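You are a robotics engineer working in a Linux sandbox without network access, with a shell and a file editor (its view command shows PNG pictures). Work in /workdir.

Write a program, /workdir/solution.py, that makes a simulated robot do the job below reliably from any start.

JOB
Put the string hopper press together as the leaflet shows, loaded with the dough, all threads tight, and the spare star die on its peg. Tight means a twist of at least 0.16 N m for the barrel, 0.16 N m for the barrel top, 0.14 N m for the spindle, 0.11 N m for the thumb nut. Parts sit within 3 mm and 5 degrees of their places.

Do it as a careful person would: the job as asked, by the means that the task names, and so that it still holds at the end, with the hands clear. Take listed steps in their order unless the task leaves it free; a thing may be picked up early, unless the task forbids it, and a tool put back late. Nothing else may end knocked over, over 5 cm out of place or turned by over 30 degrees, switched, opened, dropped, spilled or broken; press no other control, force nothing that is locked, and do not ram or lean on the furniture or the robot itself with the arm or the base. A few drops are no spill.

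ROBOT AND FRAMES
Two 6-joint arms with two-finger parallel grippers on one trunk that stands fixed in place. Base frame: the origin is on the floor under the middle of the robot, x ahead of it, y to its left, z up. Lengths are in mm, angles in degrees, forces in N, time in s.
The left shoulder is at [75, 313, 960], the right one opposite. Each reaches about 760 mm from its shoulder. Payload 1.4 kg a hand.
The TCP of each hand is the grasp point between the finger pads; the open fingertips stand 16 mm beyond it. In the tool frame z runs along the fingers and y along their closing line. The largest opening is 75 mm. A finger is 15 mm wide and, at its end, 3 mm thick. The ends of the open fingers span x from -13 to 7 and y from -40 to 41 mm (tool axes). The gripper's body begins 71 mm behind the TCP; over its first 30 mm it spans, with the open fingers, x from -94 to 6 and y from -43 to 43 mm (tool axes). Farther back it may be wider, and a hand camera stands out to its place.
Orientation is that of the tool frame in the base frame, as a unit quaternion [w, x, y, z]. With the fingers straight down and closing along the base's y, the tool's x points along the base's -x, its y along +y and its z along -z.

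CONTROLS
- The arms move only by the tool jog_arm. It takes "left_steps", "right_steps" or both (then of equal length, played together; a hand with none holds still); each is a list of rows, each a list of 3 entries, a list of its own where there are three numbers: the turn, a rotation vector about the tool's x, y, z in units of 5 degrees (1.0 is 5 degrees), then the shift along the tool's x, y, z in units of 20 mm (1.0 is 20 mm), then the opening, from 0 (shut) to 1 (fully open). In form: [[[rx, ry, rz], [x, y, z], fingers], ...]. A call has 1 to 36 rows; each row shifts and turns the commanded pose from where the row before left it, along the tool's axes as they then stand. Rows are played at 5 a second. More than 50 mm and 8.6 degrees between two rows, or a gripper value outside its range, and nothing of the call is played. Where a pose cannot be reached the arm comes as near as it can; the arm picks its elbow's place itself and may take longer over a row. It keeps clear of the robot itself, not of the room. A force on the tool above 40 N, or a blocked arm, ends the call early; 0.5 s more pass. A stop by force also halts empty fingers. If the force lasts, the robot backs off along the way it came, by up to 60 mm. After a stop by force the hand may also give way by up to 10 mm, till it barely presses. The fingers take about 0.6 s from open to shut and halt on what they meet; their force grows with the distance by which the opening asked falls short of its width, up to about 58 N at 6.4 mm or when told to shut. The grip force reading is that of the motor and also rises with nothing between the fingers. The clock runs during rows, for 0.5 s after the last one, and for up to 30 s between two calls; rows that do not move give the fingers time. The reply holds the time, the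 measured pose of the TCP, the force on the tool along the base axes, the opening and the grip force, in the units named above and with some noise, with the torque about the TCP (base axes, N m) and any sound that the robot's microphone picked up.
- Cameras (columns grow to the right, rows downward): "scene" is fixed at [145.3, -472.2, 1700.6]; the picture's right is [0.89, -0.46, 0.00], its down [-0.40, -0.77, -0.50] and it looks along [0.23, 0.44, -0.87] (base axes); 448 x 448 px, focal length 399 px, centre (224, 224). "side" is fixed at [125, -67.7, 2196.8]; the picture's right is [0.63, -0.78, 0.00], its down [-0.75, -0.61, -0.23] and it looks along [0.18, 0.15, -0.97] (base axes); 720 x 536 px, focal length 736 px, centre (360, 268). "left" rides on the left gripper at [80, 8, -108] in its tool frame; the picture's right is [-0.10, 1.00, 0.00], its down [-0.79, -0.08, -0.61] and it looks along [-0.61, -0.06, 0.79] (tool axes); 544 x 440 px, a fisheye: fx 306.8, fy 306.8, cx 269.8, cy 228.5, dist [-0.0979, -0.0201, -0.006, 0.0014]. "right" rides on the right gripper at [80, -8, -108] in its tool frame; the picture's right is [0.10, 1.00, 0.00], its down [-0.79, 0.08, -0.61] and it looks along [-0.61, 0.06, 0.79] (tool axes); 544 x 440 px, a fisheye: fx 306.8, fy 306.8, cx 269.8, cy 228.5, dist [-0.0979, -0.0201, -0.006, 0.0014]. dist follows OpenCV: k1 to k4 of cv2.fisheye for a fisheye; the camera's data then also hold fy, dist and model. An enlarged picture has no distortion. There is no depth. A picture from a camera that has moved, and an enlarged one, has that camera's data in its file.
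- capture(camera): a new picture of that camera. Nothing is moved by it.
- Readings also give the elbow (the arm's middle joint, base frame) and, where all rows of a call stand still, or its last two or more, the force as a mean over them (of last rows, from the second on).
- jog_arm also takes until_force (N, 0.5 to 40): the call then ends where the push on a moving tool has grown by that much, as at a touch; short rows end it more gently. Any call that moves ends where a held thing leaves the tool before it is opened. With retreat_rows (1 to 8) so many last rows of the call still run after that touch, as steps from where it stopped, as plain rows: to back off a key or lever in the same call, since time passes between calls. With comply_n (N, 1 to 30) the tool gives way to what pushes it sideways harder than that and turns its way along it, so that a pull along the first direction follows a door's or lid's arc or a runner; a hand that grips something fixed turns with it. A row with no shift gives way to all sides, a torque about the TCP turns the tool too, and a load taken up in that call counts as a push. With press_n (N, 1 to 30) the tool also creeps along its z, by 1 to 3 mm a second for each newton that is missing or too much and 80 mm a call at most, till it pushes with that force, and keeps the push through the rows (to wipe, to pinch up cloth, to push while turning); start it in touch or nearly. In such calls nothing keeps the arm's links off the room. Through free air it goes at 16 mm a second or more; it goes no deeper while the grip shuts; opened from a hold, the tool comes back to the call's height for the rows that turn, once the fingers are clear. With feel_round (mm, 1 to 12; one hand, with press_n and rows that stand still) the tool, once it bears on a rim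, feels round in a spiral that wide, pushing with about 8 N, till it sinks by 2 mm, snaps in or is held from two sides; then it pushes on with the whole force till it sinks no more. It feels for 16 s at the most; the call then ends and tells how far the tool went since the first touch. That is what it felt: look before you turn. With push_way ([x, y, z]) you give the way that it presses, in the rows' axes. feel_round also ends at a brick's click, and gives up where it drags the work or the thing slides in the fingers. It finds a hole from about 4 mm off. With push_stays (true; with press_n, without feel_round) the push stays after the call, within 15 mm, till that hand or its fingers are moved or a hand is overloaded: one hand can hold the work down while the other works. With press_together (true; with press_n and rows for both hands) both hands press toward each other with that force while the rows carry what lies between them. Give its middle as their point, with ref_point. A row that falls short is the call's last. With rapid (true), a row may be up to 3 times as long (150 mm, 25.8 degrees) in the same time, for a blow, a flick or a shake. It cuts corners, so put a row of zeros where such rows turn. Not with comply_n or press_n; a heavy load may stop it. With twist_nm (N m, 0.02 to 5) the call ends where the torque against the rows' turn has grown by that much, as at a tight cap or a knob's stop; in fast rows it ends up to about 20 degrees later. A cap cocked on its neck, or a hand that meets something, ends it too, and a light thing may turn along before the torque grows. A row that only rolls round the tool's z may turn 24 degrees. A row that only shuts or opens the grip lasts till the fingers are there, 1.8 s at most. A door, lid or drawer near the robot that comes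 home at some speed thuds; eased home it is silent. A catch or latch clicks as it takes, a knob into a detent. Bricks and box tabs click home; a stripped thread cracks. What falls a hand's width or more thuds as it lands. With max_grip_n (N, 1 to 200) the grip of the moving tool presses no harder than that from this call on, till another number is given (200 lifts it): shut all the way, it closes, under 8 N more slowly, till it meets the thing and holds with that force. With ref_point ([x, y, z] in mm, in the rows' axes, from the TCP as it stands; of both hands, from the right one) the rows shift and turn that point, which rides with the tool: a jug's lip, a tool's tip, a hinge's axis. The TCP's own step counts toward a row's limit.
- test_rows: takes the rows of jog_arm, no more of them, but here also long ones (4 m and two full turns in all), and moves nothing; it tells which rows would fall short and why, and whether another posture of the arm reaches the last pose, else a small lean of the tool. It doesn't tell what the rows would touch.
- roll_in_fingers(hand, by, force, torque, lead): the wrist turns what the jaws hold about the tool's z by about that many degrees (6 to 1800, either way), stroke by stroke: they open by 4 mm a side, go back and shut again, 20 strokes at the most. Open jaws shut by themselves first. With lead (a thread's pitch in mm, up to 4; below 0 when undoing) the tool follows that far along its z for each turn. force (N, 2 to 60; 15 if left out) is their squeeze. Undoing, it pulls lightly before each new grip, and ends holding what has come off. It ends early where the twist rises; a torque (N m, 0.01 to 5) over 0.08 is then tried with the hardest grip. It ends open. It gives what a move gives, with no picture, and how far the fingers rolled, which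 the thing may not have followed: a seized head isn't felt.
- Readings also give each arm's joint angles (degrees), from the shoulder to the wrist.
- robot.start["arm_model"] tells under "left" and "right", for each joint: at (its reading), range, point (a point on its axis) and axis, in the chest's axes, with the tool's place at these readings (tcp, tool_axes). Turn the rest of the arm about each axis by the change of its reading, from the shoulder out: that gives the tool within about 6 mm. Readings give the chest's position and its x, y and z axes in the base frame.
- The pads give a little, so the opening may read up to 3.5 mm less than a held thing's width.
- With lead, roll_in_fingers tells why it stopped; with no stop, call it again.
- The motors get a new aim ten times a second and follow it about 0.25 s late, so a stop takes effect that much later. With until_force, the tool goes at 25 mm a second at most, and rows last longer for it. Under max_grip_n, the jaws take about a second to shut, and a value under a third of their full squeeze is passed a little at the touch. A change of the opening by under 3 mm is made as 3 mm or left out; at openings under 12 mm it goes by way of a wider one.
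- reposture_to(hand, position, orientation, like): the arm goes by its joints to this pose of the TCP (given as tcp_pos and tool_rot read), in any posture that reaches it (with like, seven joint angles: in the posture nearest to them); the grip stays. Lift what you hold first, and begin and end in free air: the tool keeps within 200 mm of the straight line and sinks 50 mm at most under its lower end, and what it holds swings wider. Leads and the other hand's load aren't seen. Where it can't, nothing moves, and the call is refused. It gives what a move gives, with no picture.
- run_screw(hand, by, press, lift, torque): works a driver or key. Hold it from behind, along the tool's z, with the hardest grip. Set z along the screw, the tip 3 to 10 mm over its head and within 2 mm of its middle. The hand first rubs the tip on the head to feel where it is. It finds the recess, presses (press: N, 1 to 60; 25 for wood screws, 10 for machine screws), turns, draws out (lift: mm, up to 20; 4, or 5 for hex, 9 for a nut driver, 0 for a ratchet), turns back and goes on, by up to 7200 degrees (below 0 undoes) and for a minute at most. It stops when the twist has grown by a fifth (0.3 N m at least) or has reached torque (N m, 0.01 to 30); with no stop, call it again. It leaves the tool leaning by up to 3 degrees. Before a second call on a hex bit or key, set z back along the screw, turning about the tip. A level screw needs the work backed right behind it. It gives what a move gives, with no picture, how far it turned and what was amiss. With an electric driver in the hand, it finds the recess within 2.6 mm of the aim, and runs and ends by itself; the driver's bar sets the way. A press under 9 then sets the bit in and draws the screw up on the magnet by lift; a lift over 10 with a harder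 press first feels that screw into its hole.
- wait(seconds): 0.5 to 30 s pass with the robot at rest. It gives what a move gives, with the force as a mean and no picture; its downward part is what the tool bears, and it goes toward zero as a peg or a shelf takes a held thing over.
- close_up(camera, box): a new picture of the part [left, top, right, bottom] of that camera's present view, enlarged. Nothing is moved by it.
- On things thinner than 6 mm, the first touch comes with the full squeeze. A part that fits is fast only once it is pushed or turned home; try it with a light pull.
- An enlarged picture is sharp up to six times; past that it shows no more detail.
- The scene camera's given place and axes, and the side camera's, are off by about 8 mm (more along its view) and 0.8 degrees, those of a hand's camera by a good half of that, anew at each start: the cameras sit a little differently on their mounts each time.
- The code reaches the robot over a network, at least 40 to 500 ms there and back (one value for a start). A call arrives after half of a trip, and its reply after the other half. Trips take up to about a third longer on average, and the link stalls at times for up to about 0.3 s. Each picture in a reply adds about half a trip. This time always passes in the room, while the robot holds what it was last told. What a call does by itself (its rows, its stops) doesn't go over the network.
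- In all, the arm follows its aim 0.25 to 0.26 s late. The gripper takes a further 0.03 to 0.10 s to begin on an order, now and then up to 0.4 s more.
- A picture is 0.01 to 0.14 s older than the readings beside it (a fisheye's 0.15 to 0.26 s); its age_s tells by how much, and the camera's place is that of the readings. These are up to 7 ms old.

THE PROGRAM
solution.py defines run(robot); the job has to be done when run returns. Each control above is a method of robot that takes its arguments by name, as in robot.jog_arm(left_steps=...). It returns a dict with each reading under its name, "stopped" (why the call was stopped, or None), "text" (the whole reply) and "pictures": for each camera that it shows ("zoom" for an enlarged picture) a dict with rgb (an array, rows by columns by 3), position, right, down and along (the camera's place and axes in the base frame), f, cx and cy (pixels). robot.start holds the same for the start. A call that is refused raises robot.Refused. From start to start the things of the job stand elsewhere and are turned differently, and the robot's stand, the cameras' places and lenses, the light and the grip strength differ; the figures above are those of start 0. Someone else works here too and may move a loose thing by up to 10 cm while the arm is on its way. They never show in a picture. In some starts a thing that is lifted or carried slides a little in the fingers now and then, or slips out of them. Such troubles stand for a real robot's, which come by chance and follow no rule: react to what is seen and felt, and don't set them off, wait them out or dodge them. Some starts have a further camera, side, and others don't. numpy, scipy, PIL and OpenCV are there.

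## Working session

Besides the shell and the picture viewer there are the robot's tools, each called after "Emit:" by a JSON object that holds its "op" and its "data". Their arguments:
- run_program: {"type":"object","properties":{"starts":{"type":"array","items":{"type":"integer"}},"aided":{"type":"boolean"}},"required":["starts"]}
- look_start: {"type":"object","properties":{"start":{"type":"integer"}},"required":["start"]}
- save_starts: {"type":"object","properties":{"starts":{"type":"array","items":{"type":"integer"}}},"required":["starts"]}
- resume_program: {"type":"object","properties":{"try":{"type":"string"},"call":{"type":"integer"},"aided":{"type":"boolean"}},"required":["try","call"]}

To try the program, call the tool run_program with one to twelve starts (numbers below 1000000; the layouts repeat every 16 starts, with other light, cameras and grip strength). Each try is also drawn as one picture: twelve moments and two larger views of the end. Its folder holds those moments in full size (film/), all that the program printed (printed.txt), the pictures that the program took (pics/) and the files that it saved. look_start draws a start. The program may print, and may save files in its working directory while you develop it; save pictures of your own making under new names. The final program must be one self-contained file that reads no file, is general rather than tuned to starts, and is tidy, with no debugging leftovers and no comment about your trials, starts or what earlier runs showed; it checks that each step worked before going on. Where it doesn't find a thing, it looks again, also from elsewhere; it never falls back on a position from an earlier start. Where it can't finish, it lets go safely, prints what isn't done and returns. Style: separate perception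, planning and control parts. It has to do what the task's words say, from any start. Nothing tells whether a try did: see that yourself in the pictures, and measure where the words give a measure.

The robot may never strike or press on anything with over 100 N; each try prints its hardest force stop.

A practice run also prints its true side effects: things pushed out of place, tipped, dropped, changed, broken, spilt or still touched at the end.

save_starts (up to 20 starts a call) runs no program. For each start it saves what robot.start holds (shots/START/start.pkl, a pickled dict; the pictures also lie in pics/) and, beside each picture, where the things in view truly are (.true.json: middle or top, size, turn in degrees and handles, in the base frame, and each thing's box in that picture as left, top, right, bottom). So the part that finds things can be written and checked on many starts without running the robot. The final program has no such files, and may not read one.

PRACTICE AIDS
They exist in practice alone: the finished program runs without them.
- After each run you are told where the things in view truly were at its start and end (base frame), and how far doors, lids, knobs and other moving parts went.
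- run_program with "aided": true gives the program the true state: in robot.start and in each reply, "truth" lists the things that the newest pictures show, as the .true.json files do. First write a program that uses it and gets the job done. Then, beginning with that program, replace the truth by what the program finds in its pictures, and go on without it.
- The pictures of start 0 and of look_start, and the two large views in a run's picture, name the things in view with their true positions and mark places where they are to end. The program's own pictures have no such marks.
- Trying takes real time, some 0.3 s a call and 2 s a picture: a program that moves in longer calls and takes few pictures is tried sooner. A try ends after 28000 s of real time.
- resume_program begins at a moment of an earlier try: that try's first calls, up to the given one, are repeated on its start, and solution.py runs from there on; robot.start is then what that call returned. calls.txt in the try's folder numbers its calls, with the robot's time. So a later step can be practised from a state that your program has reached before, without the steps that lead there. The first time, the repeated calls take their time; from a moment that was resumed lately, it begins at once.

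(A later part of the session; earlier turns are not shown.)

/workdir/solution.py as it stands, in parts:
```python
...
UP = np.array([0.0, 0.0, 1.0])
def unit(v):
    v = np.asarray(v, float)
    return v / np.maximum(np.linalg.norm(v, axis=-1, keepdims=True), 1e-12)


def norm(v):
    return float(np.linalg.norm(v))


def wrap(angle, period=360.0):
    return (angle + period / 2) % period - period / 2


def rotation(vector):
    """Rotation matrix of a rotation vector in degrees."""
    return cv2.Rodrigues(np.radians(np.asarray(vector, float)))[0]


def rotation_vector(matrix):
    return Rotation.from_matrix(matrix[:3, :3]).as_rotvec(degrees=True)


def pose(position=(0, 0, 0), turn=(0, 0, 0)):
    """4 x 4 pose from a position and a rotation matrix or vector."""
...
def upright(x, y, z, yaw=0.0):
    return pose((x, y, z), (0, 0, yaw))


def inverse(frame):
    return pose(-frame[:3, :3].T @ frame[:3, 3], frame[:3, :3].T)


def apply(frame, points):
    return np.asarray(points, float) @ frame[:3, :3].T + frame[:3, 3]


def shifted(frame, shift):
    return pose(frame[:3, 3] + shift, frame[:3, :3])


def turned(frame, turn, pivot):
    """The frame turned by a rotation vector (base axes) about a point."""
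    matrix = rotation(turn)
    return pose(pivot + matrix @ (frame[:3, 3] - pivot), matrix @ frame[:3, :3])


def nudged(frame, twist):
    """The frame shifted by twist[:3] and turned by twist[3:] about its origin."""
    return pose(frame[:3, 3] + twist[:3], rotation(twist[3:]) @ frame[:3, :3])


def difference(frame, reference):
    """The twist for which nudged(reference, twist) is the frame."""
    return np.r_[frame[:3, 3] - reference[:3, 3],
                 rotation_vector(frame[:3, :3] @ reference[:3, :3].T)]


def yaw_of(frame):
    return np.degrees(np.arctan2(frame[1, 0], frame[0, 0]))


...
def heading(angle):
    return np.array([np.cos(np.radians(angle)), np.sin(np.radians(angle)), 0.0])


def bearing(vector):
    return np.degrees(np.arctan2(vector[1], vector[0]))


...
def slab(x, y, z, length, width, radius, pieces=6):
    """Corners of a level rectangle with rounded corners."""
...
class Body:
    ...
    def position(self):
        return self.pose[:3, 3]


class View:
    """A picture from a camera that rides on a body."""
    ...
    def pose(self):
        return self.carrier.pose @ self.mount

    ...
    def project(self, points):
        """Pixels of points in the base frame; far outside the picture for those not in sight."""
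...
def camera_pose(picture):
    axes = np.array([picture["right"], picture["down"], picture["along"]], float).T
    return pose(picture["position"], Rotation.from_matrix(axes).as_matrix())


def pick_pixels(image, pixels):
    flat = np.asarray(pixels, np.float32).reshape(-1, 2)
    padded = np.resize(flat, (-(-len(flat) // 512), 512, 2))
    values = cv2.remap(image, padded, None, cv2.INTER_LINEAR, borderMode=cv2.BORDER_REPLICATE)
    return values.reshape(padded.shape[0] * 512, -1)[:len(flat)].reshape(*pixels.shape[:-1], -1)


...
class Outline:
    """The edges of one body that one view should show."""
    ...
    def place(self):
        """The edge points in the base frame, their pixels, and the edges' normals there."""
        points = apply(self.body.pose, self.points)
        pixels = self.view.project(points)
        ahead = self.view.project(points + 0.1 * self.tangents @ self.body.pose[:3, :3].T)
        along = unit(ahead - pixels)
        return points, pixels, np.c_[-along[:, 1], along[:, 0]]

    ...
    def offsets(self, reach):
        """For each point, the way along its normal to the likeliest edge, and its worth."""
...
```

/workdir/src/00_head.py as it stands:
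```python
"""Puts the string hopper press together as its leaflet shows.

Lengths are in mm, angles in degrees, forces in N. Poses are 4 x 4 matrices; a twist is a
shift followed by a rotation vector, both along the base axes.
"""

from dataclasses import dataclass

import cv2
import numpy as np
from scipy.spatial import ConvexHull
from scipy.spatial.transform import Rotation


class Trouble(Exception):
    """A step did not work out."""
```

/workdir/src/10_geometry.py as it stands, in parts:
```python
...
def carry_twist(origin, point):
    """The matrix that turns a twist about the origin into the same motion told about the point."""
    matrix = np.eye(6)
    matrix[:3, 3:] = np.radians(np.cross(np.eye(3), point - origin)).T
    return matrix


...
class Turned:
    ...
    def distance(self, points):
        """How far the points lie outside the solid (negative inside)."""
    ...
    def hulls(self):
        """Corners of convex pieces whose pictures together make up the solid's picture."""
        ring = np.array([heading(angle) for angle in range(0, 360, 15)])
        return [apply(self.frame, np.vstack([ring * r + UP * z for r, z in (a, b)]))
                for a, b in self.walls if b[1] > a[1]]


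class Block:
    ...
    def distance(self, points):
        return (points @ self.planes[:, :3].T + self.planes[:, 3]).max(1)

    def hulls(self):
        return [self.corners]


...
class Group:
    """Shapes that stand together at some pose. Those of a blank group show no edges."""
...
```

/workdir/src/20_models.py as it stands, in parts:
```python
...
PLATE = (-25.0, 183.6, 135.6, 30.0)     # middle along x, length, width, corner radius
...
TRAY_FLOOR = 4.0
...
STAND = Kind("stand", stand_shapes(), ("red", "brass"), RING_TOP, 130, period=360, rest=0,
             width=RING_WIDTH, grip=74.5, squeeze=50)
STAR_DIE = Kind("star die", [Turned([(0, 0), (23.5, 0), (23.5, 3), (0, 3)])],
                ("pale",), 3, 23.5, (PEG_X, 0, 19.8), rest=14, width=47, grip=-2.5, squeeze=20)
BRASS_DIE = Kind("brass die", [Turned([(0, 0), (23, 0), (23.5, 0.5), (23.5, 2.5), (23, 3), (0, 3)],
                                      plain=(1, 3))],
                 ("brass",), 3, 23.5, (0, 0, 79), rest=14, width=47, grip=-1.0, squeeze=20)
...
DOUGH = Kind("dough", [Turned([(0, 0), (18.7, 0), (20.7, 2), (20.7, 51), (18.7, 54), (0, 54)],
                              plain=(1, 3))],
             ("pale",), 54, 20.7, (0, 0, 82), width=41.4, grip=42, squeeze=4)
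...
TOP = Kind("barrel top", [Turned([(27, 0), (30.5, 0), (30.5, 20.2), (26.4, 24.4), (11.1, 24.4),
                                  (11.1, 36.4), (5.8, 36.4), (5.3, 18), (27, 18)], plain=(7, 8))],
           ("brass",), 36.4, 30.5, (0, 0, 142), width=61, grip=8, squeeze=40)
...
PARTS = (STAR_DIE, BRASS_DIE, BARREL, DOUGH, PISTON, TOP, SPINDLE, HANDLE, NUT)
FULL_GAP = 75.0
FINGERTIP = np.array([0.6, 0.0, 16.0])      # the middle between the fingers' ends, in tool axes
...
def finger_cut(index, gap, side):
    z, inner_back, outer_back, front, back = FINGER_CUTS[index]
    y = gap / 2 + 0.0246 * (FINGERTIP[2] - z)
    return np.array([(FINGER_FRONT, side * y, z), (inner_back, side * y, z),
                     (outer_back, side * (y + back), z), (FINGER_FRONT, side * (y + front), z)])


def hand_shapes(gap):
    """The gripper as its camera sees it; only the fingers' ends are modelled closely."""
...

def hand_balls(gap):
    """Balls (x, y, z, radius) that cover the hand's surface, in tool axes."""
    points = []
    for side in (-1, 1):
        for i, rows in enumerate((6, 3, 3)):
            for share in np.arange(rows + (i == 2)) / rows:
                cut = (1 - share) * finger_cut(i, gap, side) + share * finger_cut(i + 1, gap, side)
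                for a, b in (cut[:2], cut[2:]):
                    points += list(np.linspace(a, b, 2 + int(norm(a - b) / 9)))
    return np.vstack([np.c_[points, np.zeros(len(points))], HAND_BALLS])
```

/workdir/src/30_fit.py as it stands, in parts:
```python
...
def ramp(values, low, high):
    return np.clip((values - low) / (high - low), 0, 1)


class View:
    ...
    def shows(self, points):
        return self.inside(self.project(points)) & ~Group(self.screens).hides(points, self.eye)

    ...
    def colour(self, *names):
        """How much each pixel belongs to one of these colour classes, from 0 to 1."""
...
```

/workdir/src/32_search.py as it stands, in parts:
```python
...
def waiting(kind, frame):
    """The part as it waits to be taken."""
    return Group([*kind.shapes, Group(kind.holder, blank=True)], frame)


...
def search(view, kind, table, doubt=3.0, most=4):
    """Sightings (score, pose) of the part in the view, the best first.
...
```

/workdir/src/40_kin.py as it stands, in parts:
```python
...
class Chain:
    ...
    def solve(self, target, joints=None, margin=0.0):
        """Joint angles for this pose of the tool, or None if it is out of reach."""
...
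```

```bash
cd /workdir && git init -q 2>/dev/null; rm src/40_kin.py && cat > src/25_chain.py <<'E'


class Chain:
    """One arm's joints, as its readings tell them."""

    def __init__(self, model, chest):
        self.used = [i for i, (low, high) in enumerate(model["range"]) if high > low]
        self.zero = np.array(model["at"], float)[self.used]
        self.low, self.high = np.array(model["range"], float)[self.used].T
        self.points = apply(chest, model["point"])[self.used]
        self.axes = unit(np.array(model["axis"], float)[self.used]) @ chest[:3, :3].T
        axes = Rotation.from_matrix(np.array(model["tool_axes"], float).T).as_matrix()
        self.tool = chest @ pose(model["tcp"], axes)

    def forward(self, joints):
        """The tool's pose, its twist for a degree of each joint, and the joints' places."""
        turn, shift, points, axes = np.eye(3), np.zeros(3), [], []
        for point, axis, change in zip(self.points, self.axes, joints - self.zero):
            points.append(turn @ point + shift)
            axes.append(turn @ axis)
            turn = turn @ rotation(axis * change)
            shift = points[-1] - turn @ point
        tool, points, axes = pose(shift, turn) @ self.tool, np.array(points), np.array(axes)
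        rates = np.c_[np.radians(np.cross(axes, tool[:3, 3] - points)), axes].T
        return tool, rates, points


def solve_joints(forward, target, joints, low=-np.inf, high=np.inf):
    """Joint angles within the limits that bring the tool to the target, or None."""
    weights, last = np.array([1, 1, 1, 4, 4, 4.0]), np.inf
    for _ in range(30):
        tool, rates = forward(joints)[:2]
        miss, rates = difference(target, tool) * weights, rates * weights[:, None]
        if norm(miss) < 0.03:
            return joints
        if abs(last - norm(miss)) < 0.003 * norm(miss):
            break
        change = np.linalg.solve(rates.T @ rates + 0.02 * np.eye(6), rates.T @ miss)
        change *= min(1.0, 30 / max(np.abs(change).max(), 1e-9))
        joints, last = np.clip(joints + change, low, high), norm(miss)
    return None
E
cat > src/34_reckon.py <<'E'


# ======================================================================
# Perception: where the hands and the stand truly are
# ======================================================================

SIDES = ("left", "right")
USUAL_TABLE = 720.0
# An arm's errors, six of each: of its joints' zeros, of its foot, of its tool, the joints'
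# play, their sag under load, and a slack that holds only near the present posture.
ZEROS, FOOT, TOOL, PLAY, SAG, SLACK = (slice(i, i + 6) for i in range(0, 36, 6))
SLACK_SPREAD = np.array([0.8, 0.8, 0.8, 0.2, 0.2, 0.2])
ERROR_SPREAD = np.r_[[3.0] * 6, 8, 8, 8, 1, 1, 1, 0.7, 0.7, 0.7, 0.4, 0.4, 0.4,
                     [0.08] * 6, [0.1] * 6, SLACK_SPREAD]
USUAL_PLAY = np.array([-0.15, 0, 0, 0, -0.08, -0.08])
STAND_SLOT = slice(72, 78)


class Reckoner:
    """A Kalman filter that learns each arm's errors and the stand's pose from looks at it."""

    def __init__(self, chains):
        self.chains = chains
        self.slots = {side: slice(36 * i, 36 * i + 36) for i, side in enumerate(SIDES)}
        self.errors = np.zeros(72)
        for slot in self.slots.values():
            self.errors[slot][PLAY] = USUAL_PLAY
        self.stand = upright(0, 0, USUAL_TABLE)
        self.covariance = np.diag(np.r_[ERROR_SPREAD, ERROR_SPREAD, 50, 50, 25, 0.03, 0.03, 20] ** 2)

    @property
    def table(self):
        return self.stand[2, 3]

    def forward(self, side, joints, play):
        """Like Chain.forward, for the true tool; also how its pose hangs on the errors."""
        chain, errors = self.chains[side], self.errors[self.slots[side]]
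        lever = chain.forward(joints)[1][2]
        tool, rates, places = chain.forward(
            joints + errors[ZEROS] + errors[PLAY] * play + errors[SAG] * lever)
        tool = shifted(turned(tool, errors[FOOT][3:], places[0]), errors[FOOT][:3])
        axes = np.kron(np.eye(2), tool[:3, :3])
        tool = nudged(tool, axes @ errors[TOOL] + errors[SLACK])
        return tool, rates, places, np.hstack([rates, carry_twist(places[0], tool[:3, 3]), axes,
                                               rates * play, rates * lever, np.eye(6)])

    def note_motion(self, side, degrees):
        """An arm has moved by so many degrees, which wears off what was known of its slack."""
        kept = np.exp(-degrees / 15)
        slack = np.arange(78)[self.slots[side]][SLACK]
        self.errors[slack] *= kept
        self.covariance[slack] *= kept
        self.covariance[:, slack] *= kept
        self.covariance[slack, slack] += (1 - kept ** 2) * SLACK_SPREAD ** 2

    def doubt_stand(self, shift, turn):
        """The stand may have slid by about this much."""
        self.covariance[STAND_SLOT, STAND_SLOT] += np.diag([shift, shift, 0, 0, 0, turn]) ** 2

    def put_stand(self, frame):
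        self.stand = upright(*frame[:2, 3], self.table, yaw_of(frame))
        self.doubt_stand(30, 10)

    def sight_model(self, side, joints, play):
        """How the stand's apparent pose hangs on all errors, and that pose's covariance."""
        tool, _, _, rates = self.forward(side, joints, play)
        matrix = np.zeros((6, 78))
        matrix[:, self.slots[side]] = -carry_twist(tool[:3, 3], self.stand[:3, 3]) @ rates
        matrix[:, STAND_SLOT] = np.eye(6)
        return matrix, matrix @ self.covariance @ matrix.T

    def take_in(self, side, joints, play, seen):
        """Learns from a fit of the stand that was made with sight_model's covariance."""
        miss = difference(seen.pose, self.stand)
        matrix, spread = self.sight_model(side, joints, play)
        if miss @ np.linalg.solve(spread, miss) > 25:
            self.doubt_stand(2 + norm(miss[:2]), 0.5 + abs(miss[5]))
            matrix, spread = self.sight_model(side, joints, play)
        gain = self.covariance @ matrix.T @ np.linalg.inv(spread)
        change = gain @ miss
        self.errors += change[:72]
        self.stand = nudged(self.stand, change[STAND_SLOT])
        self.covariance -= gain @ (spread - seen.covariance) @ gain.T
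        self.covariance = (self.covariance + self.covariance.T) / 2
E
cat > src/50_arm.py <<'E'


# ======================================================================
# Control: one arm with its hand and camera
# ======================================================================

ROW_SHIFT, ROW_TURN, MOST_ROWS = 48.0, 8.4, 36
# The joints trail their orders by a constant part, and by friction against their motion.
USUAL_BIAS = np.array([0.0, 0.2, -0.2, 0.0, 0.0, 0.0])
USUAL_FRICTION = np.array([0.3, 0.85, 0.7, 0.55, 0.5, 0.45])
SHOULDER, WRIST = 1, [3, 4]


def tool_reading(reply, side):
    w, x, y, z = reply[f"{side}_tool_rot"]
    return pose(reply[f"{side}_tcp_pos"], Rotation.from_quat((x, y, z, w)).as_matrix())


class Arm:
    """Drives an arm by joint angles as they read, and knows where that puts its hand."""

    def __init__(self, robot, side, reckoner):
        self.robot, self.side, self.reckoner = robot, side, reckoner
        self.chain = reckoner.chains[side]
        self.lens = robot.start["pictures"][side]
        self.mount = inverse(tool_reading(robot.start, side)) @ camera_pose(self.lens)
        self.joints = self.read_joints(robot.start)
        self.order = self.joints.copy()
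        self.gap = self.asked_gap = min(robot.start[f"{side}_finger_gap"], FULL_GAP)
        self.bias, self.friction = USUAL_BIAS.copy(), USUAL_FRICTION.copy()
        self.play = np.zeros(6)
        self.held, self.hold = None, None       # the part in the hand, and its pose in tool axes

    # Where the hand is

    def read_joints(self, reply):
        rough = np.array(reply[f"{self.side}_joint angles"], float)[self.chain.used]
        fine = solve_joints(self.chain.forward, tool_reading(reply, self.side), rough)
        return rough if fine is None else fine

    def forward(self, joints):
        return self.reckoner.forward(self.side, joints, self.play)

    @property
    def tool(self):
        return self.forward(self.joints)[0]

    @property
    def foot(self):
        return self.chain.points[0]

    def load(self):
        """The held part where it is now."""
        return Group(self.held.shapes, self.tool @ self.hold)

    # Its camera

    def place_view(self, view):
        view.pose = self.tool @ self.mount
        view.screens = [Group(hand_shapes(self.gap), self.tool)]
        if self.held:
            view.screens.append(self.load())
        return view

    def look(self, points=None):
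        """The camera's whole picture, or an enlarged one that shows these points."""
        if points is not None:
            lens = View(self.lens, self.tool @ self.mount)
            pixels = np.clip(lens.project(points), 0, (lens.width, lens.height))
            half = max(np.ptp(pixels, axis=0).max() / 2, 45)
            middle = (pixels.min(0) + pixels.max(0)) / 2
            if half < 150 and norm(middle - lens.centre) + half < 270:
                corners = np.clip([middle - half, middle + half], 0, (lens.width, lens.height))
                reply = self.robot.close_up(camera=self.side, box=[int(c) for c in corners.ravel()])
                return self.place_view(View(reply["pictures"]["zoom"]))
        return self.place_view(View(self.robot.capture(camera=self.side)["pictures"][self.side]))

    # Its motions

    def rows_for(self, orders):
        rows, last, now = [], self.order, self.chain.forward(self.order)[0]
        for order in orders:
            step = difference(self.chain.forward(order)[0], now)
            count = 1 + int(max(norm(step[:3]) / ROW_SHIFT, norm(step[3:]) / ROW_TURN))
            for between in np.linspace(last, order, count + 1)[1:]:
                then = self.chain.forward(between)[0]
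                step, now = inverse(now) @ then, then
                rows.append((between, [(rotation_vector(step) / 5).tolist(),
                                       (step[:3, 3] / 20).tolist(), self.asked_gap / FULL_GAP]))
            last = order
        return rows

    def send(self, orders, rest=2, **options):
        """Plays joint orders, a row each, and then rests. Returns why it was stopped, if so."""
        rows = self.rows_for([*orders, *[orders[-1]] * rest])
        while rows:
            batch, rows = rows[:MOST_ROWS], rows[MOST_ROWS:]
            reply = self.robot.jog_arm(**{f"{self.side}_steps": [row for _, row in batch]}, **options)
            self.order = batch[-1][0]
            self.note(reply)
            if reply["stopped"]:
                self.order = self.joints + self.bias
                return reply["stopped"]
        return None

    def note(self, reply):
        before, self.joints = self.joints, self.read_joints(reply)
        self.gap = reply[f"{self.side}_finger_gap"]
        moved = self.joints - before
        pull = np.tanh((self.order - self.joints - self.bias) / 0.15)
        self.play += (pull - self.play) * ramp(np.abs(moved), 0.1, 0.4)
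        self.reckoner.note_motion(self.side, np.abs(moved).max())

    def follow(self, path, speed=35.0, turning=7.0, free=True, **options):
        """Goes through these joint angles, leading the joints by what friction holds back.

        speed and turning are the most for one row. In free air it learns that friction anew.
        """
        path = np.array([self.joints, *path])
        tools = [self.chain.forward(joints)[0] for joints in path]
        steps = np.array([difference(b, a) for a, b in zip(tools, tools[1:])])
        lengths = np.maximum(np.linalg.norm(steps[:, :3], axis=1) / speed,
                             np.linalg.norm(steps[:, 3:], axis=1) / turning) + 1e-6
        ends = np.r_[0, np.cumsum(lengths)]
        count = int(ends[-1]) + 3
        pace = np.minimum(np.minimum(np.arange(count) + 1, count - np.arange(count)), 3)
        marks = np.cumsum(pace) / pace.sum() * ends[-1]
        legs = np.diff(path, axis=0)[np.clip(np.searchsorted(ends, marks) - 1, 0, len(steps) - 1)]
        ways = np.tanh(legs / 0.4)
        stations = np.array([np.interp(marks, ends, column) for column in path.T]).T
        stopped = self.send(stations + self.bias + self.friction * ways, **options)
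        if free and not stopped:
            miss = np.clip(path[-1] - self.joints, -0.6, 0.6) * (np.abs(legs[-1]) > 1.2)
            self.bias += 0.12 * miss
            self.friction = np.clip(self.friction + 0.15 * miss * ways[-1], 0.1, 1.5)
        return stopped

    def relax(self):
        """Takes the strain off the joints, so that they stay where they are."""
        self.send([self.joints + self.bias], rest=0)

    def miss(self, goal, tip):
        """The twist that brings a point of the hand (tool axes) to where the tool's goal puts it."""
        tool = self.tool
        return carry_twist(tool[:3, 3], apply(tool, tip)) @ difference(goal, tool)

    def settle(self, goal, tip, across=0.5, height=1.5, lean=1.5, rounds=9):
        """Brings a point of the hand to its goal in small steps; the last ones by the wrist alone."""
        strained = True
        for _ in range(rounds):
            miss = self.miss(goal, tip)
            tool, rates = self.forward(self.joints)[:2]
            rates = carry_twist(tool[:3, 3], apply(tool, tip)) @ rates
            change = np.zeros(6)
            if abs(miss[2]) > height or norm(miss[:2]) > 5 + across or norm(miss[3:]) > lean:
                change, strained = np.linalg.solve(rates, miss), True
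                order = self.order + 0.7 * change
            elif norm(miss[:2]) > across:
                change[WRIST] = np.linalg.solve(rates[:2, WRIST], miss[:2])
                order = self.order + 0.9 * change
                if strained:
                    order[:3], strained = (self.joints + self.bias)[:3], False
            else:
                return True
            slack = (order - self.joints - self.bias) * np.sign(change)
            order += np.sign(change) * np.maximum(0.6 * self.friction - slack, 0) * (abs(change) > 0.1)
            self.send([order], rest=1)
        return False

    def set_gap(self, gap, squeeze=None):
        self.asked_gap = float(np.clip(gap, 0, FULL_GAP))
        self.send([self.order], **({"max_grip_n": squeeze} if squeeze else {}))
E
cat > src/36_world.py <<'E'


class World:
    """What is known of the table: the press so far, the loose parts, and the bare top."""

    CELL = 5.0

    def __init__(self, reckoner):
        self.reckoner = reckoner
        self.fitted = {}        # the parts in the press, with their poses in the stand's frame
        self.loose = {}         # the other parts, with their poses
        axes = [np.arange(low, high, self.CELL) for low, high in WORK_AREA]
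        self.cells = np.stack(np.meshgrid(*axes, indexing="ij"), -1)
        self.bare = np.zeros(self.cells.shape[:2], bool)

    @property
    def stand(self):
        return self.reckoner.stand

    @property
    def table(self):
        return self.reckoner.table

    def press(self, without=None):
        parts = [Group(kind.shapes, frame) for kind, frame in self.fitted.items() if kind is not without]
        return Group([*STAND.shapes, *parts], self.stand)

    def others(self, without=None):
        return [waiting(kind, frame) for kind, frame in self.loose.items() if kind is not without]

    def obstacles(self, without=None):
        return [*([] if without is STAND else [self.press(without)]), *self.others(without)]

    def map_bare_table(self, view):
        points = np.c_[self.cells.reshape(-1, 2), np.full(self.bare.size, self.table)]
        green = pick_pixels(view.colour("green"), view.project(points))[:, 0] > 0.6
        steep = unit(view.eye - points)[:, 2] > 0.5
        self.bare |= (green & steep & view.shows(points)).reshape(self.bare.shape)

    def fix_hand(self, arm, view, slide=4.0, reach=14, least=0.5):
        """Finds the hand's pose against the press from a picture of it. Tells if that worked."""
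        state = arm.side, arm.joints, arm.play
        spread = self.reckoner.sight_model(*state)[1]
        seen = fit_edges(view, self.press(), spread, self.others(), slide, reach)
        if seen.support >= least:
            self.reckoner.take_in(*state, seen)
            arm.place_view(view)
        return seen.support >= least

    def find_stand(self, views, doubt):
        """Searches pictures for the stand. Tells if it was found."""
        sightings = [s for view in views for s in search(view, STAND, self.table, doubt)[:1]]
        score, frame = max(sightings, key=lambda item: item[0], default=(0, None))
        if score > 0.3:
            self.reckoner.put_stand(frame)
        return score > 0.3

    def find_parts(self, view, kinds):
        """Searches a picture for these parts; of two claims on a place the better one wins."""
        claims = [(score, kind, frame) for kind in kinds
                  for score, frame in search(view, kind, self.table) if score > 0.25]
        taken = [Group(STAND.shapes, self.stand)]
        taken += [waiting(kind, frame) for kind, frame in self.loose.items() if kind not in kinds]
        found = []
        for _, kind, frame in sorted(claims, key=lambda claim: -claim[0]):
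            middle = apply(frame, [UP * kind.height / 2])
            if kind not in found and all(body.distance(middle)[0] > 0.6 * min(kind.radius, 25)
                                         and norm(body.position[:2] - middle[0, :2]) > 25
                                         for body in taken):
                found.append(kind)
                taken.append(waiting(kind, frame))
                self.loose[kind] = frame
        return found


def fit_camera_mount(arm, view):
    """Corrects the camera's place on the hand by where it shows the fingers. Tells if it could."""
    hand, view.screens = view.screens[0], []
    about_camera = carry_twist(view.eye, hand.position)
    spread = about_camera @ np.diag([3, 3, 3, 0.3, 0.3, 0.3]) ** 2 @ about_camera.T
    seen = fit_edges(view, hand, spread, slide=9, reach=20)
    if seen.support > 0.75:
        arm.mount = inverse(seen.pose) @ view.pose
    arm.place_view(view)
    return seen.support > 0.75


def fit_hold(arm, view, spread=(2.5, 1.5, 2.5, 2, 4, 2)):
    """Finds how the part sits in the fingers. Tells if it could."""
    load, kind = view.screens.pop(), arm.held
    axes = np.kron(np.eye(2), arm.tool[:3, :3])
    about_grip = carry_twist(apply(arm.tool, FINGERTIP), load.position) @ axes
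    covariance = about_grip @ np.diag(np.square(spread)) @ about_grip.T
    seen = fit_edges(view, load, covariance, slide=3, reach=14)
    if seen.support < 0.6:
        second = fit_edges(view, load, 9 * covariance, slide=10, reach=20)
        seen = max(seen, second, key=lambda result: result.support)
    if seen.support > 0.45:
        arm.hold = inverse(arm.tool) @ seen.pose
    arm.place_view(view)
    return seen.support > 0.45


def around(point, radius):
    """Points that span a ball, for a picture to take in."""
    return point + radius * np.vstack([np.eye(3), -np.eye(3)])
E
cat > src/40_plan.py <<'E'


# ======================================================================
# Planning: postures, grasps and paths
# ======================================================================

STRAIGHT_ELBOW = 20.0
TILTS = (10, 15, 20, 5, 25, 0, 30, 35, 40, 45)


def hand_pose(tip, yaw, tilt):
    """The tool's pose with the fingertips at a point, tilted from down toward the bearing yaw."""
    axes = rotation((0, 0, yaw)) @ rotation((0, 180 - tilt, 0))
    return pose(tip - axes @ FINGERTIP, axes)


def hand_yaw(tool):
    return bearing(tool[:3, 1]) - 90


def outward(arm, point):
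    return bearing(point - arm.foot)


def reach(arm, tool, near=None, margin=3.0):
    """Joint angles for a pose of the tool that keep a margin to the limits, or None."""
    low, high = arm.chain.low + margin, arm.chain.high - margin
    low[2] = max(low[2], STRAIGHT_ELBOW + 2 * margin)
    if near is None:
        swing = np.sign(arm.chain.axes[0, 2]) * outward(arm, tool[:3, 3])
        near = np.array([swing, 35, 85, 50, 90, 0.0])
    return solve_joints(arm.forward, tool, near, low, high)


def clearance(world, arm, joints, gap, without=None, tips=True):
    """The least room between the arm with its load and the things on the table."""
    tool, _, places, _ = arm.forward(joints)
    balls = hand_balls(5 * round(gap / 5))
    balls = balls if tips else balls[balls[:, 2] < 4]
    points = np.vstack([apply(tool, balls[:, :3]), np.linspace(places[2], places[4], 5)])
    radii = np.r_[balls[:, 3], [45] * 5]
    if arm.held and tips:
        corners = np.vstack(Group(arm.held.shapes, tool @ arm.hold).hulls())[::2]
        points, radii = np.vstack([points, corners]), np.r_[radii, np.zeros(len(corners))]
    room = min((points[:, 2] - radii).min() - world.table - TRAY_FLOOR, 60)
    for body in world.obstacles(without):
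        near = np.linalg.norm(points[:, :2] - body.position[:2], axis=1) - radii < 130 + room
        if near.any():
            room = min(room, (body.distance(points[near]) - radii[near]).min())
    return room


def straight_path(arm, goal, step=15.0):
    """Joint angles that take the hand to a pose along a straight line."""
    start, joints, path = arm.tool, arm.joints, []
    twist = difference(goal, start)
    count = 1 + int(max(norm(twist[:3]) / step, norm(twist[3:]) / 8))
    for share in np.arange(1, count + 1) / count:
        joints = reach(arm, nudged(start, share * twist), joints, margin=0.5)
        if joints is None:
            raise Trouble("a pose is out of reach")
        path.append(joints)
    return path


def raised(arm, joints, height):
    """The posture with the hand lifted to a height, and drawn in if it must be."""
    tool = arm.forward(joints)[0]
    inward = -heading(outward(arm, tool[:3, 3]))
    for drawn in range(0, 200, 20):
        lifted = shifted(tool, UP * max(height - tool[2, 3], 0) + inward * drawn)
        posture = reach(arm, lifted, joints)
        if posture is not None:
            return posture
    return joints


def free_path(world, arm, goal):
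    """Joint angles that lead to the goal posture over the things on the table."""
    gap = max(arm.gap, arm.asked_gap)
    needed = min(25, *(clearance(world, arm, ends, gap) - 2 for ends in (arm.joints, goal)))
    lowest = min(arm.forward(ends)[0][2, 3] for ends in (arm.joints, goal))
    best = (-np.inf, [goal])
    for height in np.r_[0, np.arange(lowest + 25, world.table + 380, 30)]:
        path = [raised(arm, arm.joints, height), raised(arm, goal, height), goal] if height else [goal]
        room = np.inf
        for a, b in zip([arm.joints, *path], path):
            for joints in np.linspace(a, b, 3 + int(np.abs(b - a).max() / 3))[1:-1]:
                if room > best[0]:
                    room = min(room, clearance(world, arm, joints, gap))
        if room >= needed:
            return path
        best = max(best, (room, path), key=lambda item: item[0])
    if best[0] < min(needed, 3):
        raise Trouble("there is no free way for the arm")
    return best[1]


def vantage(world, arm, point, distance, turn=0.0, tilt=10.0, roll=0.0, below=10.0):
    """A posture in which the camera sees a point from a distance, clear of the fingertips."""
    eye = arm.mount[:3, 3]
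    sight = rotation((0, below, 0)) @ unit(FINGERTIP - eye)
    for more in range(0, 45, 5):
        for share in (1.0, 0.6):
            tool = hand_pose(np.zeros(3), outward(arm, point) + turn * share, tilt + more)
            tool = tool @ pose(turn=(roll * share, 0, 0))
            tool = shifted(tool, point - apply(tool, eye + sight * distance))
            joints = reach(arm, tool, margin=5)
            if joints is not None and clearance(world, arm, joints, FULL_GAP) > 40:
                return joints
    return None


def rate_posture(world, arm, tip, yaw, tilt, gap, rise, without=None):
    """What it costs to work at a point with this hand pose, coming from rise mm above."""
    joints = reach(arm, hand_pose(tip, yaw, tilt), margin=6)
    if joints is None or reach(arm, hand_pose(tip + UP * rise, yaw, tilt), joints, 4) is None:
        return np.inf
    room = clearance(world, arm, joints, gap, without, tips=False)
    if room < 3:
        return np.inf
    return 1.5 * max(14 - room, 0) + 0.08 * abs(wrap(yaw - outward(arm, tip)))


def best_yaw(world, arm, tip, yaws, *posture):
    """The cheapest of some bearings for the hand, with its cost."""
    best = (np.inf, None)
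    for yaw in sorted(yaws, key=lambda yaw: abs(wrap(yaw - outward(arm, tip)))):
        if best[0] > 0.08 * abs(wrap(yaw - outward(arm, tip))):
            best = min(best, (rate_posture(world, arm, tip, yaw, *posture), yaw), key=lambda b: b[0])
    return best


def any_yaws(arm, point):
    return outward(arm, point) + np.arange(-105, 106, 15)


def open_gap(kind):
    return min(kind.width + 22, FULL_GAP)


def plan_drag(world, arms):
    """The shift over the bare table that brings the stand nearest to both arms."""
    x, length, width, corner = PLATE
    rim = np.array(slab(x, 0, 0, length, width, corner, 3))
    rim = apply(world.stand, np.vstack([np.linspace(a, b, 1 + int(norm(b - a) / 10), endpoint=False)
                                        for a, b in zip(rim, np.roll(rim, -1, 0))]))[:, :2]
    cells = np.c_[world.cells.reshape(-1, 2), np.full(world.bare.size, world.table + 6)]
    under = (world.press().distance(cells) < 14).reshape(world.bare.shape)
    bare = cv2.morphologyEx((world.bare | under).astype(np.uint8), cv2.MORPH_CLOSE, np.ones((2, 2)))
    room = cv2.distanceTransform(bare, cv2.DIST_L2, 5) * world.CELL

    def room_at(shift):
        places = (rim + shift - world.cells[0, 0]) / world.CELL
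        return pick_pixels(room, places[:, ::-1]).min()

    def cost(shift):
        ring = world.stand[:2, 3] + shift
        far = {side: norm(ring - arm.foot[:2]) for side, arm in arms.items()}
        return max(far["right"], far["left"] - 40, 400) + 0.05 * norm(shift)

    shifts = [np.array([dx, dy], float) for dx in range(-260, 1, 10) for dy in range(-120, 121, 10)]
    for shift in sorted(shifts, key=cost):
        if cost(shift) > cost(np.zeros(2)) - 15:
            break
        if all(room_at(shift * share) >= 8 + 10 * min(2 * share, 1) for share in np.linspace(1, 0.1, 10)):
            return np.r_[shift, 0]
    return None
E
python3 - <<'E'
s=open('src/20_models.py').read()
s=s.replace("def hand_balls(gap):","@cache\ndef hand_balls(gap):")
open('src/20_models.py','w').write(s)
s=open('src/00_head.py').read()
s=s.replace("from dataclasses import dataclass\n","from dataclasses import dataclass\nfrom functools import cache\n")
open('src/00_head.py','w').write(s)
E
cat > src/60_job.py <<'E'


# ======================================================================
# Control: the job
# ======================================================================

# Looks at the stand from which an arm learns its errors: distance, turn, tilt and roll.
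LESSONS = ((290, 0, 10, 0), (250, 55, 5, 0), (330, 25, 30, 12), (250, -55, 5, 0),
           (330, -25, 30, -12), (220, 0, 20, 0))


class Job:
    def __init__(self, robot):
        self.robot = robot
        chest = pose(robot.start["chest position"])
        reckoner = Reckoner({side: Chain(robot.start["arm_model"][side], chest) for side in SIDES})
        self.arms = {side: Arm(robot, side, reckoner) for side in SIDES}
        self.world = World(reckoner)

    # Getting about

    def travel(self, arm, joints):
        """Takes the arm through free air to a posture."""
        if joints is None:
            raise Trouble("a pose is out of reach")
        self.check(arm.follow(free_path(self.world, arm, joints)))

    def slide(self, arm, goal, speed=12.0, **options):
        """Takes the hand straight to a pose."""
        self.check(arm.follow(straight_path(arm, goal), speed, **options))

    @staticmethod
    def check(stopped):
        if stopped:
            raise Trouble(f"a move was stopped: {stopped}")

    def park(self, arm):
        yaw = 25 * np.sign(arm.foot[1])
        tip = arm.foot * (1, 1, 0) + 270 * heading(yaw) + UP * (self.world.table + 230)
        self.travel(arm, reach(arm, hand_pose(tip, yaw, 10)))

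    # Getting to know the table

    def spot_stand(self):
        """Finds the stand roughly, in the pictures at hand or else from new places."""
        world, pictures = self.world, self.robot.start["pictures"]
        views = [arm.place_view(View(pictures[side])) for side, arm in self.arms.items()]
        views += [View(picture) for name, picture in pictures.items() if name not in SIDES]
        if world.find_stand(views, doubt=15):
            return
        for arm in self.arms.values():
            self.travel(arm, vantage(world, arm, np.array([480, 0, world.table]), 400))
            found = world.find_stand([arm.look()], doubt=15)
            self.park(arm)
            if found:
                return
        raise Trouble("the stand is not to be seen")

    def see_press(self, arm, points=None, slide=4.0):
        """Looks at the press and corrects the hand's pose by it, searching for it if need be."""
        world = self.world
        view = arm.look(points)
        if arm.held and not fit_hold(arm, view):
            raise Trouble(f"the {arm.held.name} is not to be seen in the hand")
        if world.fix_hand(arm, view, slide):
            return view
        world.reckoner.doubt_stand(8, 4)
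        if world.fix_hand(arm, view, 15, 20):
            return view
        view = arm.look() if view.dist is None else view
        if world.find_stand([view], doubt=15) and world.fix_hand(arm, view, 15, 20):
            return view
        raise Trouble("the stand is not to be seen")

    def learn_arm(self, arm):
        """Looks at the stand from several sides, which shows the arm's and the camera's errors."""
        world, mounted, learnt = self.world, False, 0
        arm.asked_gap = FULL_GAP
        for distance, *stance in LESSONS:
            joints = vantage(world, arm, apply(world.stand, (PLATE[0], 0, 30)), distance, *stance)
            if joints is None:
                continue
            self.travel(arm, joints)
            if not mounted:
                fingers = np.vstack([finger_cut(i, FULL_GAP, side) for i in (0, 1) for side in (-1, 1)])
                mounted = fit_camera_mount(arm, arm.look(apply(arm.tool, 1.2 * fingers)))
            if mounted and not learnt:
                world.find_stand([arm.look()], doubt=20)
            if mounted:
                self.see_press(arm, np.vstack(world.press().hulls()), slide=20 if learnt < 3 else 8)
                learnt += 1
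        if learnt < 3:
            raise Trouble(f"the {arm.side} arm could not be measured")

    def survey(self, arm):
        """Looks over the table on an arm's side, for the parts and for room."""
        world = self.world
        for aside in (0, 265 * np.sign(arm.foot[1])):
            point = np.array([430 if aside else 380, world.stand[1, 3] + aside, world.table])
            self.travel(arm, vantage(world, arm, point, 370, tilt=0, below=20))
            view = arm.look()
            world.fix_hand(arm, view, reach=5)
            world.map_bare_table(view)
        world.find_parts(view, [kind for kind in PARTS if HANDS[kind] == arm.side])

    def prepare(self):
        self.spot_stand()
        for arm in self.arms.values():
            self.park(arm)
        for arm in self.arms.values():
            self.learn_arm(arm)
            self.survey(arm)
            self.park(arm)


HANDS = {kind: "left" if kind in (STAR_DIE, BRASS_DIE, DOUGH, TOP) else "right" for kind in PARTS}
E
cat > dev/hooks.py <<'E'


# ---------------- dev hooks (never part of the final program)
import pickle,time,os,traceback
np.set_printoptions(precision=2,suppress=True,linewidth=170)
LOG=open('dev.log','w',buffering=1);CALLS=[0];PIC=[0];T0=time.time();LAST={};SAVE_RAW=False
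def log(*a): print('[%d]'%CALLS[0],*a,file=LOG)
def say(*a): log(*a);print(*a)
class Counting:
    def __init__(s,robot): s._r=robot;s.start=robot.start;s.Refused=robot.Refused
    def __getattr__(s,n):
        f=getattr(s._r,n)
        def g(**k):
            r=f(**k);CALLS[0]+=1;LAST[n]=r
            for t in r.get('truth',[]) if isinstance(r.get('truth'),list) else []: LAST['T'+t['name']]=t
            extra=[l for l in r['text'].split('\n') if not l.startswith(('clock','left_','right_','chest','left joints','right joints','truth'))]
            if n not in('capture','close_up') and (r.get('stopped') or extra): log('TEXT',n,r.get('stopped'),extra)
            return r
        return g
def overlay(view,bodies):
    im=view.rgb[...,::-1].copy()
    for b in bodies:
        o=Outline(view,b,[x for x in [*view.screens,*bodies] if x is not b])
        if len(o)<1: continue
        _,px,n=o.place();way,w=o.offsets(3)
        for p,a,b in zip(px,way,w):
            cv2.circle(im,tuple(np.round(p*16).astype(int)),12,(255,255,0) if b>0 and abs(a)<1.5 else (255,0,255),-1,cv2.LINE_AA,4)
    return im[::-1,::-1].copy()
_fit=fit_edges
def fit_edges(view,expected,spread,obstacles=(),slide=0.0,reach=8.0):
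    r=_fit(view,expected,spread,obstacles,slide,reach)
    import sys
    who=sys._getframe(1).f_code.co_name
    if who!='search':
        if not hasattr(view,'n'): view.n=CALLS[0];view.drawn=[]
        view.drawn=[d for d in view.drawn if d[0]!=who]+[(who,Group(expected.shapes,r.pose))]
        sc=view.screens;view.screens=sc[:1];im=overlay(view,[d[1] for d in view.drawn]);view.screens=sc
        cv2.imwrite('v%04d.jpg'%view.n,im,[1,92])
        log('fit',who,'sup %.2f'%r.support,'d',difference(r.pose,expected.pose),'sd',np.diag(r.covariance)**.5)
    return r
_note=Arm.note
def note(s,reply):
    _note(s,reply);import sys
    f=sys._getframe(2);who=f.f_code.co_name+'<'+f.f_back.f_code.co_name
    log(s.side[0],who,'t%.0f'%reply['clock'],'tip',apply(s.tool,FINGERTIP).round(1),'lag',s.order-s.joints,'gap',s.gap,'f',np.array(reply.get(s.side+'_mean force',reply[s.side+'_contact_force'])).round(1),'m',reply[s.side+'_moment'])
Arm.note=note
KINDS={k.name:k for k in (STAND,*PARTS)}
ARMKEYS=('mount','joints','order','gap','asked_gap','bias','friction','play','hold','lens')
def dump(job,name):
    w=job.world;r=w.reckoner
    d=dict(calls=CALLS[0],rk=(r.errors,r.covariance,r.stand),fitted={k.name:v for k,v in w.fitted.items()},loose={k.name:v for k,v in w.loose.items()},bare=w.bare,
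      arms={h:({k:getattr(a,k) for k in ARMKEYS},a.held and a.held.name) for h,a in job.arms.items()},start={k:v for k,v in job.robot.start.items() if k!='truth'})
    pickle.dump(d,open(name+'.pkl','wb'));say('CHECKPOINT',name,CALLS[0],'real %.0fs'%(time.time()-T0))
def restore(robot,path):
    d=pickle.load(open(path,'rb'));robot=Counting(robot);robot.start=d['start'];job=Job(robot);w=job.world;r=w.reckoner;CALLS[0]=d['calls']
    r.errors,r.covariance,r.stand=d['rk'];w.fitted={KINDS[k]:v for k,v in d['fitted'].items()};w.loose={KINDS[k]:v for k,v in d['loose'].items()};w.bare=d['bare']
    for h,(a,held) in d['arms'].items():
        for k,v in a.items(): setattr(job.arms[h],k,v)
        job.arms[h].held=held and KINDS[held]
    return job
TRUE={'stand':'press stand','dough':'dough roll'}
def true(kind):
    t=LAST.get('T'+TRUE.get(kind.name,kind.name));return t and (t['centre'],t['foot_top_z'],t['yaw'],t['tilt'])
def guarded(f):
    def run(robot):
        try: f(robot)
        except Exception: say(traceback.format_exc()[-900:])
    return run
E
cat > dev/build.sh <<'E'
#!/bin/bash
cd /workdir; cat src/*.py dev/hooks.py "$1" > solution.py; python3 -m py_compile solution.py
E
chmod +x dev/build.sh
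cat > dev/x1.py <<'E'
@guarded
def run(robot):
    job=Job(Counting(robot));job.prepare();w=job.world
    say('stand',w.stand[:3,3],yaw_of(w.stand),true(STAND))
    for k in PARTS: say(k.name,w.loose[k][:3,3].round(1) if k in w.loose else None,true(k)[0])
    for h,a in job.arms.items(): log(h,a.bias,a.friction,w.reckoner.errors[w.reckoner.slots[h]].reshape(6,6))
    say('drag',plan_drag(w,job.arms));cv2.imwrite('bare.png',w.bare[::-1,::-1]*np.uint8(255))
    dump(job,'prep')
E
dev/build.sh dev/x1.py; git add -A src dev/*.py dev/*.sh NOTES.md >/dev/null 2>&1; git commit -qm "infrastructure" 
```

```text
bash: git: command not found
```

Emit:
{"op": "run_program", "data": {"starts": [0], "aided": true}}

```text
start 0: the program ran to its end; ended at 35 s after 18 calls; force stops 0; side effects: none; picture: runs/011_start0/film.png
truly, at the start (base frame, mm): press stand middle [520.0, 114.0, 761.0], turned 172.0 degrees; brass die middle [444.0, 320.0, 735.0], turned -93.0 degrees; star die middle [449.0, 424.0, 735.0], turned -93.0 degrees; dough roll middle [569.0, 418.0, 751.0], turned -93.0 degrees; piston middle [403.0, -112.0, 736.0], turned -83.0 degrees; cross handle middle [483.0, -152.0, 731.0], turned -83.0 degrees; barrel middle [556.0, -93.0, 765.0], turned -83.0 degrees; barrel top middle [590.0, 335.0, 742.0], turned -64.0 degrees; spindle middle [569.0, -197.0, 769.0], turned -83.0 degrees; thumb nut middle [416.0, -216.0, 736.0], turned -83.0 degrees; yellow t-shirt middle [532.0, 700.0, 742.0], its own corners (two of the hem, then the upper outer ends) [[481.0, 676.0, 723.0], [536.0, 706.0, 722.0], [565.0, 638.0, 721.0], [488.0, 815.0, 721.0]], the middle of its top edge [578.0, 735.0, 722.0], 22% lying open; parts tray middle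 [512.0, 376.0, 727.0], turned -93.0 degrees; parts tray middle [484.0, -162.0, 733.0], turned -83.0 degrees
truly, at the end (base frame, mm): press stand middle [520.0, 114.0, 761.0], turned 172.0 degrees; brass die middle [444.0, 320.0, 735.0], turned -93.0 degrees; star die middle [449.0, 424.0, 735.0], turned -93.0 degrees; dough roll middle [569.0, 418.0, 751.0], turned -93.0 degrees; piston middle [403.0, -112.0, 736.0], turned -83.0 degrees; cross handle middle [483.0, -152.0, 731.0], turned -83.0 degrees; barrel middle [556.0, -93.0, 765.0], turned -83.0 degrees; barrel top middle [590.0, 335.0, 742.0], turned -64.0 degrees; spindle middle [569.0, -197.0, 769.0], turned -83.0 degrees; thumb nut middle [416.0, -216.0, 736.0], turned -83.0 degrees; parts tray middle [512.0, 376.0, 727.0], turned -93.0 degrees; parts tray middle [484.0, -162.0, 733.0], turned -83.0 degrees; yellow t-shirt middle [532.0, 700.0, 742.0], its own corners (two of the hem, then the upper outer ends) [[481.0, 676.0, 723.0], [536.0, 706.0, 722.0], [565.0, 638.0, 721.0], [488.0, 815.0, 721.0]], the middle of its top edge [578.0, 735.0, 722.0], 22% lying open
 self.shapes], 0)
                   ~~~~~~~~~~~~~~^^^^^^^^
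  File "solution.py", line 293, in distance
    return np.min([shape.distance(points) for shape in self.shapes], 0)
           ~~~~~~^^^^^^^^^^^^^^^^^^^^^^^^^^^^^^^^^^^^^^^^^^^^^^^^^^^^^^
    return _wrapreduction(a, np.minimum, 'min', axis, None, out,
                          keepdims=keepdims, initial=initial, where=where)
    return ufunc.reduce(obj, axis, dtype, out, **passkwargs)
           ~~~~~~~~~~~~^^^^^^^^^^^^^^^^^^^^^^^^^^^^^^^^^^^^^
ValueError: zero-size array to reduction operation minimum which has no identity
```

```bash
cd /workdir && sed -i 's/return np.min(\[shape.distance(points) for shape in self.shapes\], 0)/return np.min([shape.distance(points) for shape in self.shapes], 0, initial=np.inf)/' src/10_geometry.py && dev/build.sh dev/x1.py && cut -c1-210 runs/011_start0/dev.log | head -40
```

```text
[1] l follow<travel t6 tip [304.5 415.2 949.4] lag [ 0.52 -0.77  0.49 -0.51 -0.12  0.71] gap 75.1 f [3.7 3.4 2.3] m [-0.03, 0.1, -0.08]
[2] r follow<travel t8 tip [ 305.1 -413.   950.5] lag [ 0.09 -0.56  0.54 -0.62 -0.27  0.3 ] gap 75.1 f [ 3.8 -3.2  2. ] m [-0.02, 0.04, 0.0]
[3] l follow<travel t11 tip [467.9 139.6 885.5] lag [ 0.26  1.23 -1.14 -0.07  0.73 -0.5 ] gap 75.1 f [-8.1  3.4 -1.6] m [-0.09, 0.07, 0.03]
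[4] fit fit_camera_mount sup 1.00 d [-4.12 -1.38  1.74  0.    0.25  0.1 ] sd [0.12 0.09 0.18 0.13 0.2  0.22]
[6] fit fix_hand sup 0.95 d [-0.09  0.14  1.75 -2.42 -1.12  0.04] sd [0.07 0.05 0.1  0.04 0.04 0.05]
[7] l follow<travel t18 tip [487.6 107.6 852.6] lag [ 0.21  0.83 -0.12 -0.04  0.5   0.36] gap 75.1 f [-10.9   5.   -1.7] m [-0.06, 0.07, -0.02]
[8] fit fix_hand sup 0.95 d [ 0.13 -0.43  1.15 -0.4  -0.04  0.02] sd [0.07 0.07 0.13 0.06 0.05 0.06]
[9] l follow<travel t21 tip [381.2 158.  870.5] lag [-0.24 -0.42  0.51 -0.66 -0.5  -0.91] gap 75.1 f [ 5.  -2.7  0.4] m [0.04, 0.08, 0.08]
[10] fit fix_hand sup 0.93 d [ 0.79 -0.79  3.59  0.56 -0.32  0.16] sd [0.1  0.05 0.07 0.04 0.04 0.04]
[11] l follow<travel t25 tip [514.3 139.8 854. ] lag [ 0.22  1.6  -1.76  1.19 -0.34 -0.3 ] gap 75.1 f [-8.2  3.5 -1.2] m [0.01, -0.09, 0.08]
[12] fit fix_hand sup 0.94 d [ 0.83  0.76  0.36  0.05 -0.03 -0.11] sd [0.06 0.08 0.13 0.06 0.06 0.06]
[13] l follow<travel t29 tip [402.8 196.1 879.4] lag [-0.26 -0.38  0.42 -1.01  0.36  0.48] gap 75.1 f [ 6.  -2.2  0.7] m [0.01, 0.04, -0.08]
[14] fit fix_hand sup 0.96 d [-0.58  0.48 -0.22  0.14  0.09 -0.11] sd [0.15 0.12 0.13 0.06 0.05 0.07]
[15] l follow<travel t32 tip [387.7 135.2 955.4] lag [ 0.24  1.1  -0.91  0.56  0.76  0.57] gap 75.1 f [-7.6  4.5 -3.6] m [-0.07, 0.0, -0.09]
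[16] fit fix_hand sup 0.89 d [-1.77  0.1  -0.88  0.07  0.24  0.02] sd [0.43 0.29 0.72 0.16 0.16 0.2 ]
[17] l follow<travel t35 tip [404.3 393.1 951.9] lag [-0.36 -1.05  0.67 -0.71 -0.38  0.33] gap 75.1 f [6.4 1.1 1.6] m [0.07, 0.03, -0.02]
[18] fit fix_hand sup 0.96 d [-0.67  2.97 -3.39  0.6   0.17 -0.05] sd [0.49 0.69 0.74 0.26 0.18 0.19]
[18]  self.shapes], 0)
                   ~~~~~~~~~~~~~~^^^^^^^^
  File "solution.py", line 293, in distance
    return np.min([shape.distance(points) for shape in self.shapes], 0)
           ~~~~~~^^^^^^^^^^^^^^^^^^^^^^^^^^^^^^^^^^^^^^^^^^^^^^^^^^^^^^
    return _wrapreduction(a, np.minimum, 'min', axis, None, out,
                          keepdims=keepdims, initial=initial, where=where)
    return ufunc.reduce(obj, axis, dtype, out, **passkwargs)
           ~~~~~~~~~~~~^^^^^^^^^^^^^^^^^^^^^^^^^^^^^^^^^^^^^
ValueError: zero-size array to reduction operation minimum which has no identity
```

Emit:
{"op": "run_program", "data": {"starts": [0], "aided": true}}

```text
start 0: the program ran to its end; ended at 36 s after 18 calls; force stops 0; side effects: none; picture: runs/012_start0/film.png
truly, at the start (base frame, mm): press stand middle [520.0, 114.0, 761.0], turned 172.0 degrees; brass die middle [444.0, 320.0, 735.0], turned -93.0 degrees; star die middle [449.0, 424.0, 735.0], turned -93.0 degrees; dough roll middle [569.0, 418.0, 751.0], turned -93.0 degrees; piston middle [403.0, -112.0, 736.0], turned -83.0 degrees; cross handle middle [483.0, -152.0, 731.0], turned -83.0 degrees; barrel middle [556.0, -93.0, 765.0], turned -83.0 degrees; barrel top middle [590.0, 335.0, 742.0], turned -64.0 degrees; spindle middle [569.0, -197.0, 769.0], turned -83.0 degrees; thumb nut middle [416.0, -216.0, 736.0], turned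 -83.0 degrees; yellow t-shirt middle [532.0, 700.0, 742.0], its own corners (two of the hem, then the upper outer ends) [[481.0, 676.0, 723.0], [536.0, 706.0, 722.0], [565.0, 638.0, 721.0], [488.0, 815.0, 721.0]], the middle of its top edge [578.0, 735.0, 722.0], 22% lying open; parts tray middle [512.0, 376.0, 727.0], turned -93.0 degrees; parts tray middle [484.0, -162.0, 733.0], turned -83.0 degrees
truly, at the end (base frame, mm): press stand middle [520.0, 114.0, 761.0], turned 172.0 degrees; brass die middle [444.0, 320.0, 735.0], turned -93.0 degrees; star die middle [449.0, 424.0, 735.0], turned -93.0 degrees; dough roll middle [569.0, 418.0, 751.0], turned -93.0 degrees; piston middle [403.0, -112.0, 736.0], turned -83.0 degrees; cross handle middle [483.0, -152.0, 731.0], turned -83.0 degrees; barrel middle [556.0, -93.0, 765.0], turned -83.0 degrees; barrel top middle [590.0, 335.0, 742.0], turned -64.0 degrees; spindle middle [569.0, -197.0, 769.0], turned -83.0 degrees; thumb nut middle [416.0, -216.0, 736.0], turned -83.0 degrees; parts tray middle [512.0, 376.0, 727.0], turned -93.0 degrees; parts tray middle [484.0, -162.0, 733.0], turned -83.0 degrees; yellow t-shirt middle [532.0, 700.0, 742.0], its own corners (two of the hem, then the upper outer ends) [[481.0, 676.0, 723.0], [536.0, 706.0, 722.0], [565.0, 638.0, 721.0], [488.0, 815.0, 721.0]], the middle of its top edge [578.0, 735.0, 722.0], 22% lying open
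[shape.distance(points) for shape in self.shapes], 0, initial=np.inf)
           ~~~~~~^^^^^^^^^^^^^^^^^^^^^^^^^^^^^^^^^^^^^^^^^^^^^^^^^^^^^^^^^^^^^^^^^^^^^^
    return _wrapreduction(a, np.minimum, 'min', axis, None, out,
                          keepdims=keepdims, initial=initial, where=where)
    return ufunc.reduce(obj, axis, dtype, out, **passkwargs)
           ~~~~~~~~~~~~^^^^^^^^^^^^^^^^^^^^^^^^^^^^^^^^^^^^^
ValueError: setting an array element with a sequence. The requested array has an inhomogeneous shape after 1 dimensions. The detected shape was (2,) + inhomogeneous part.
```

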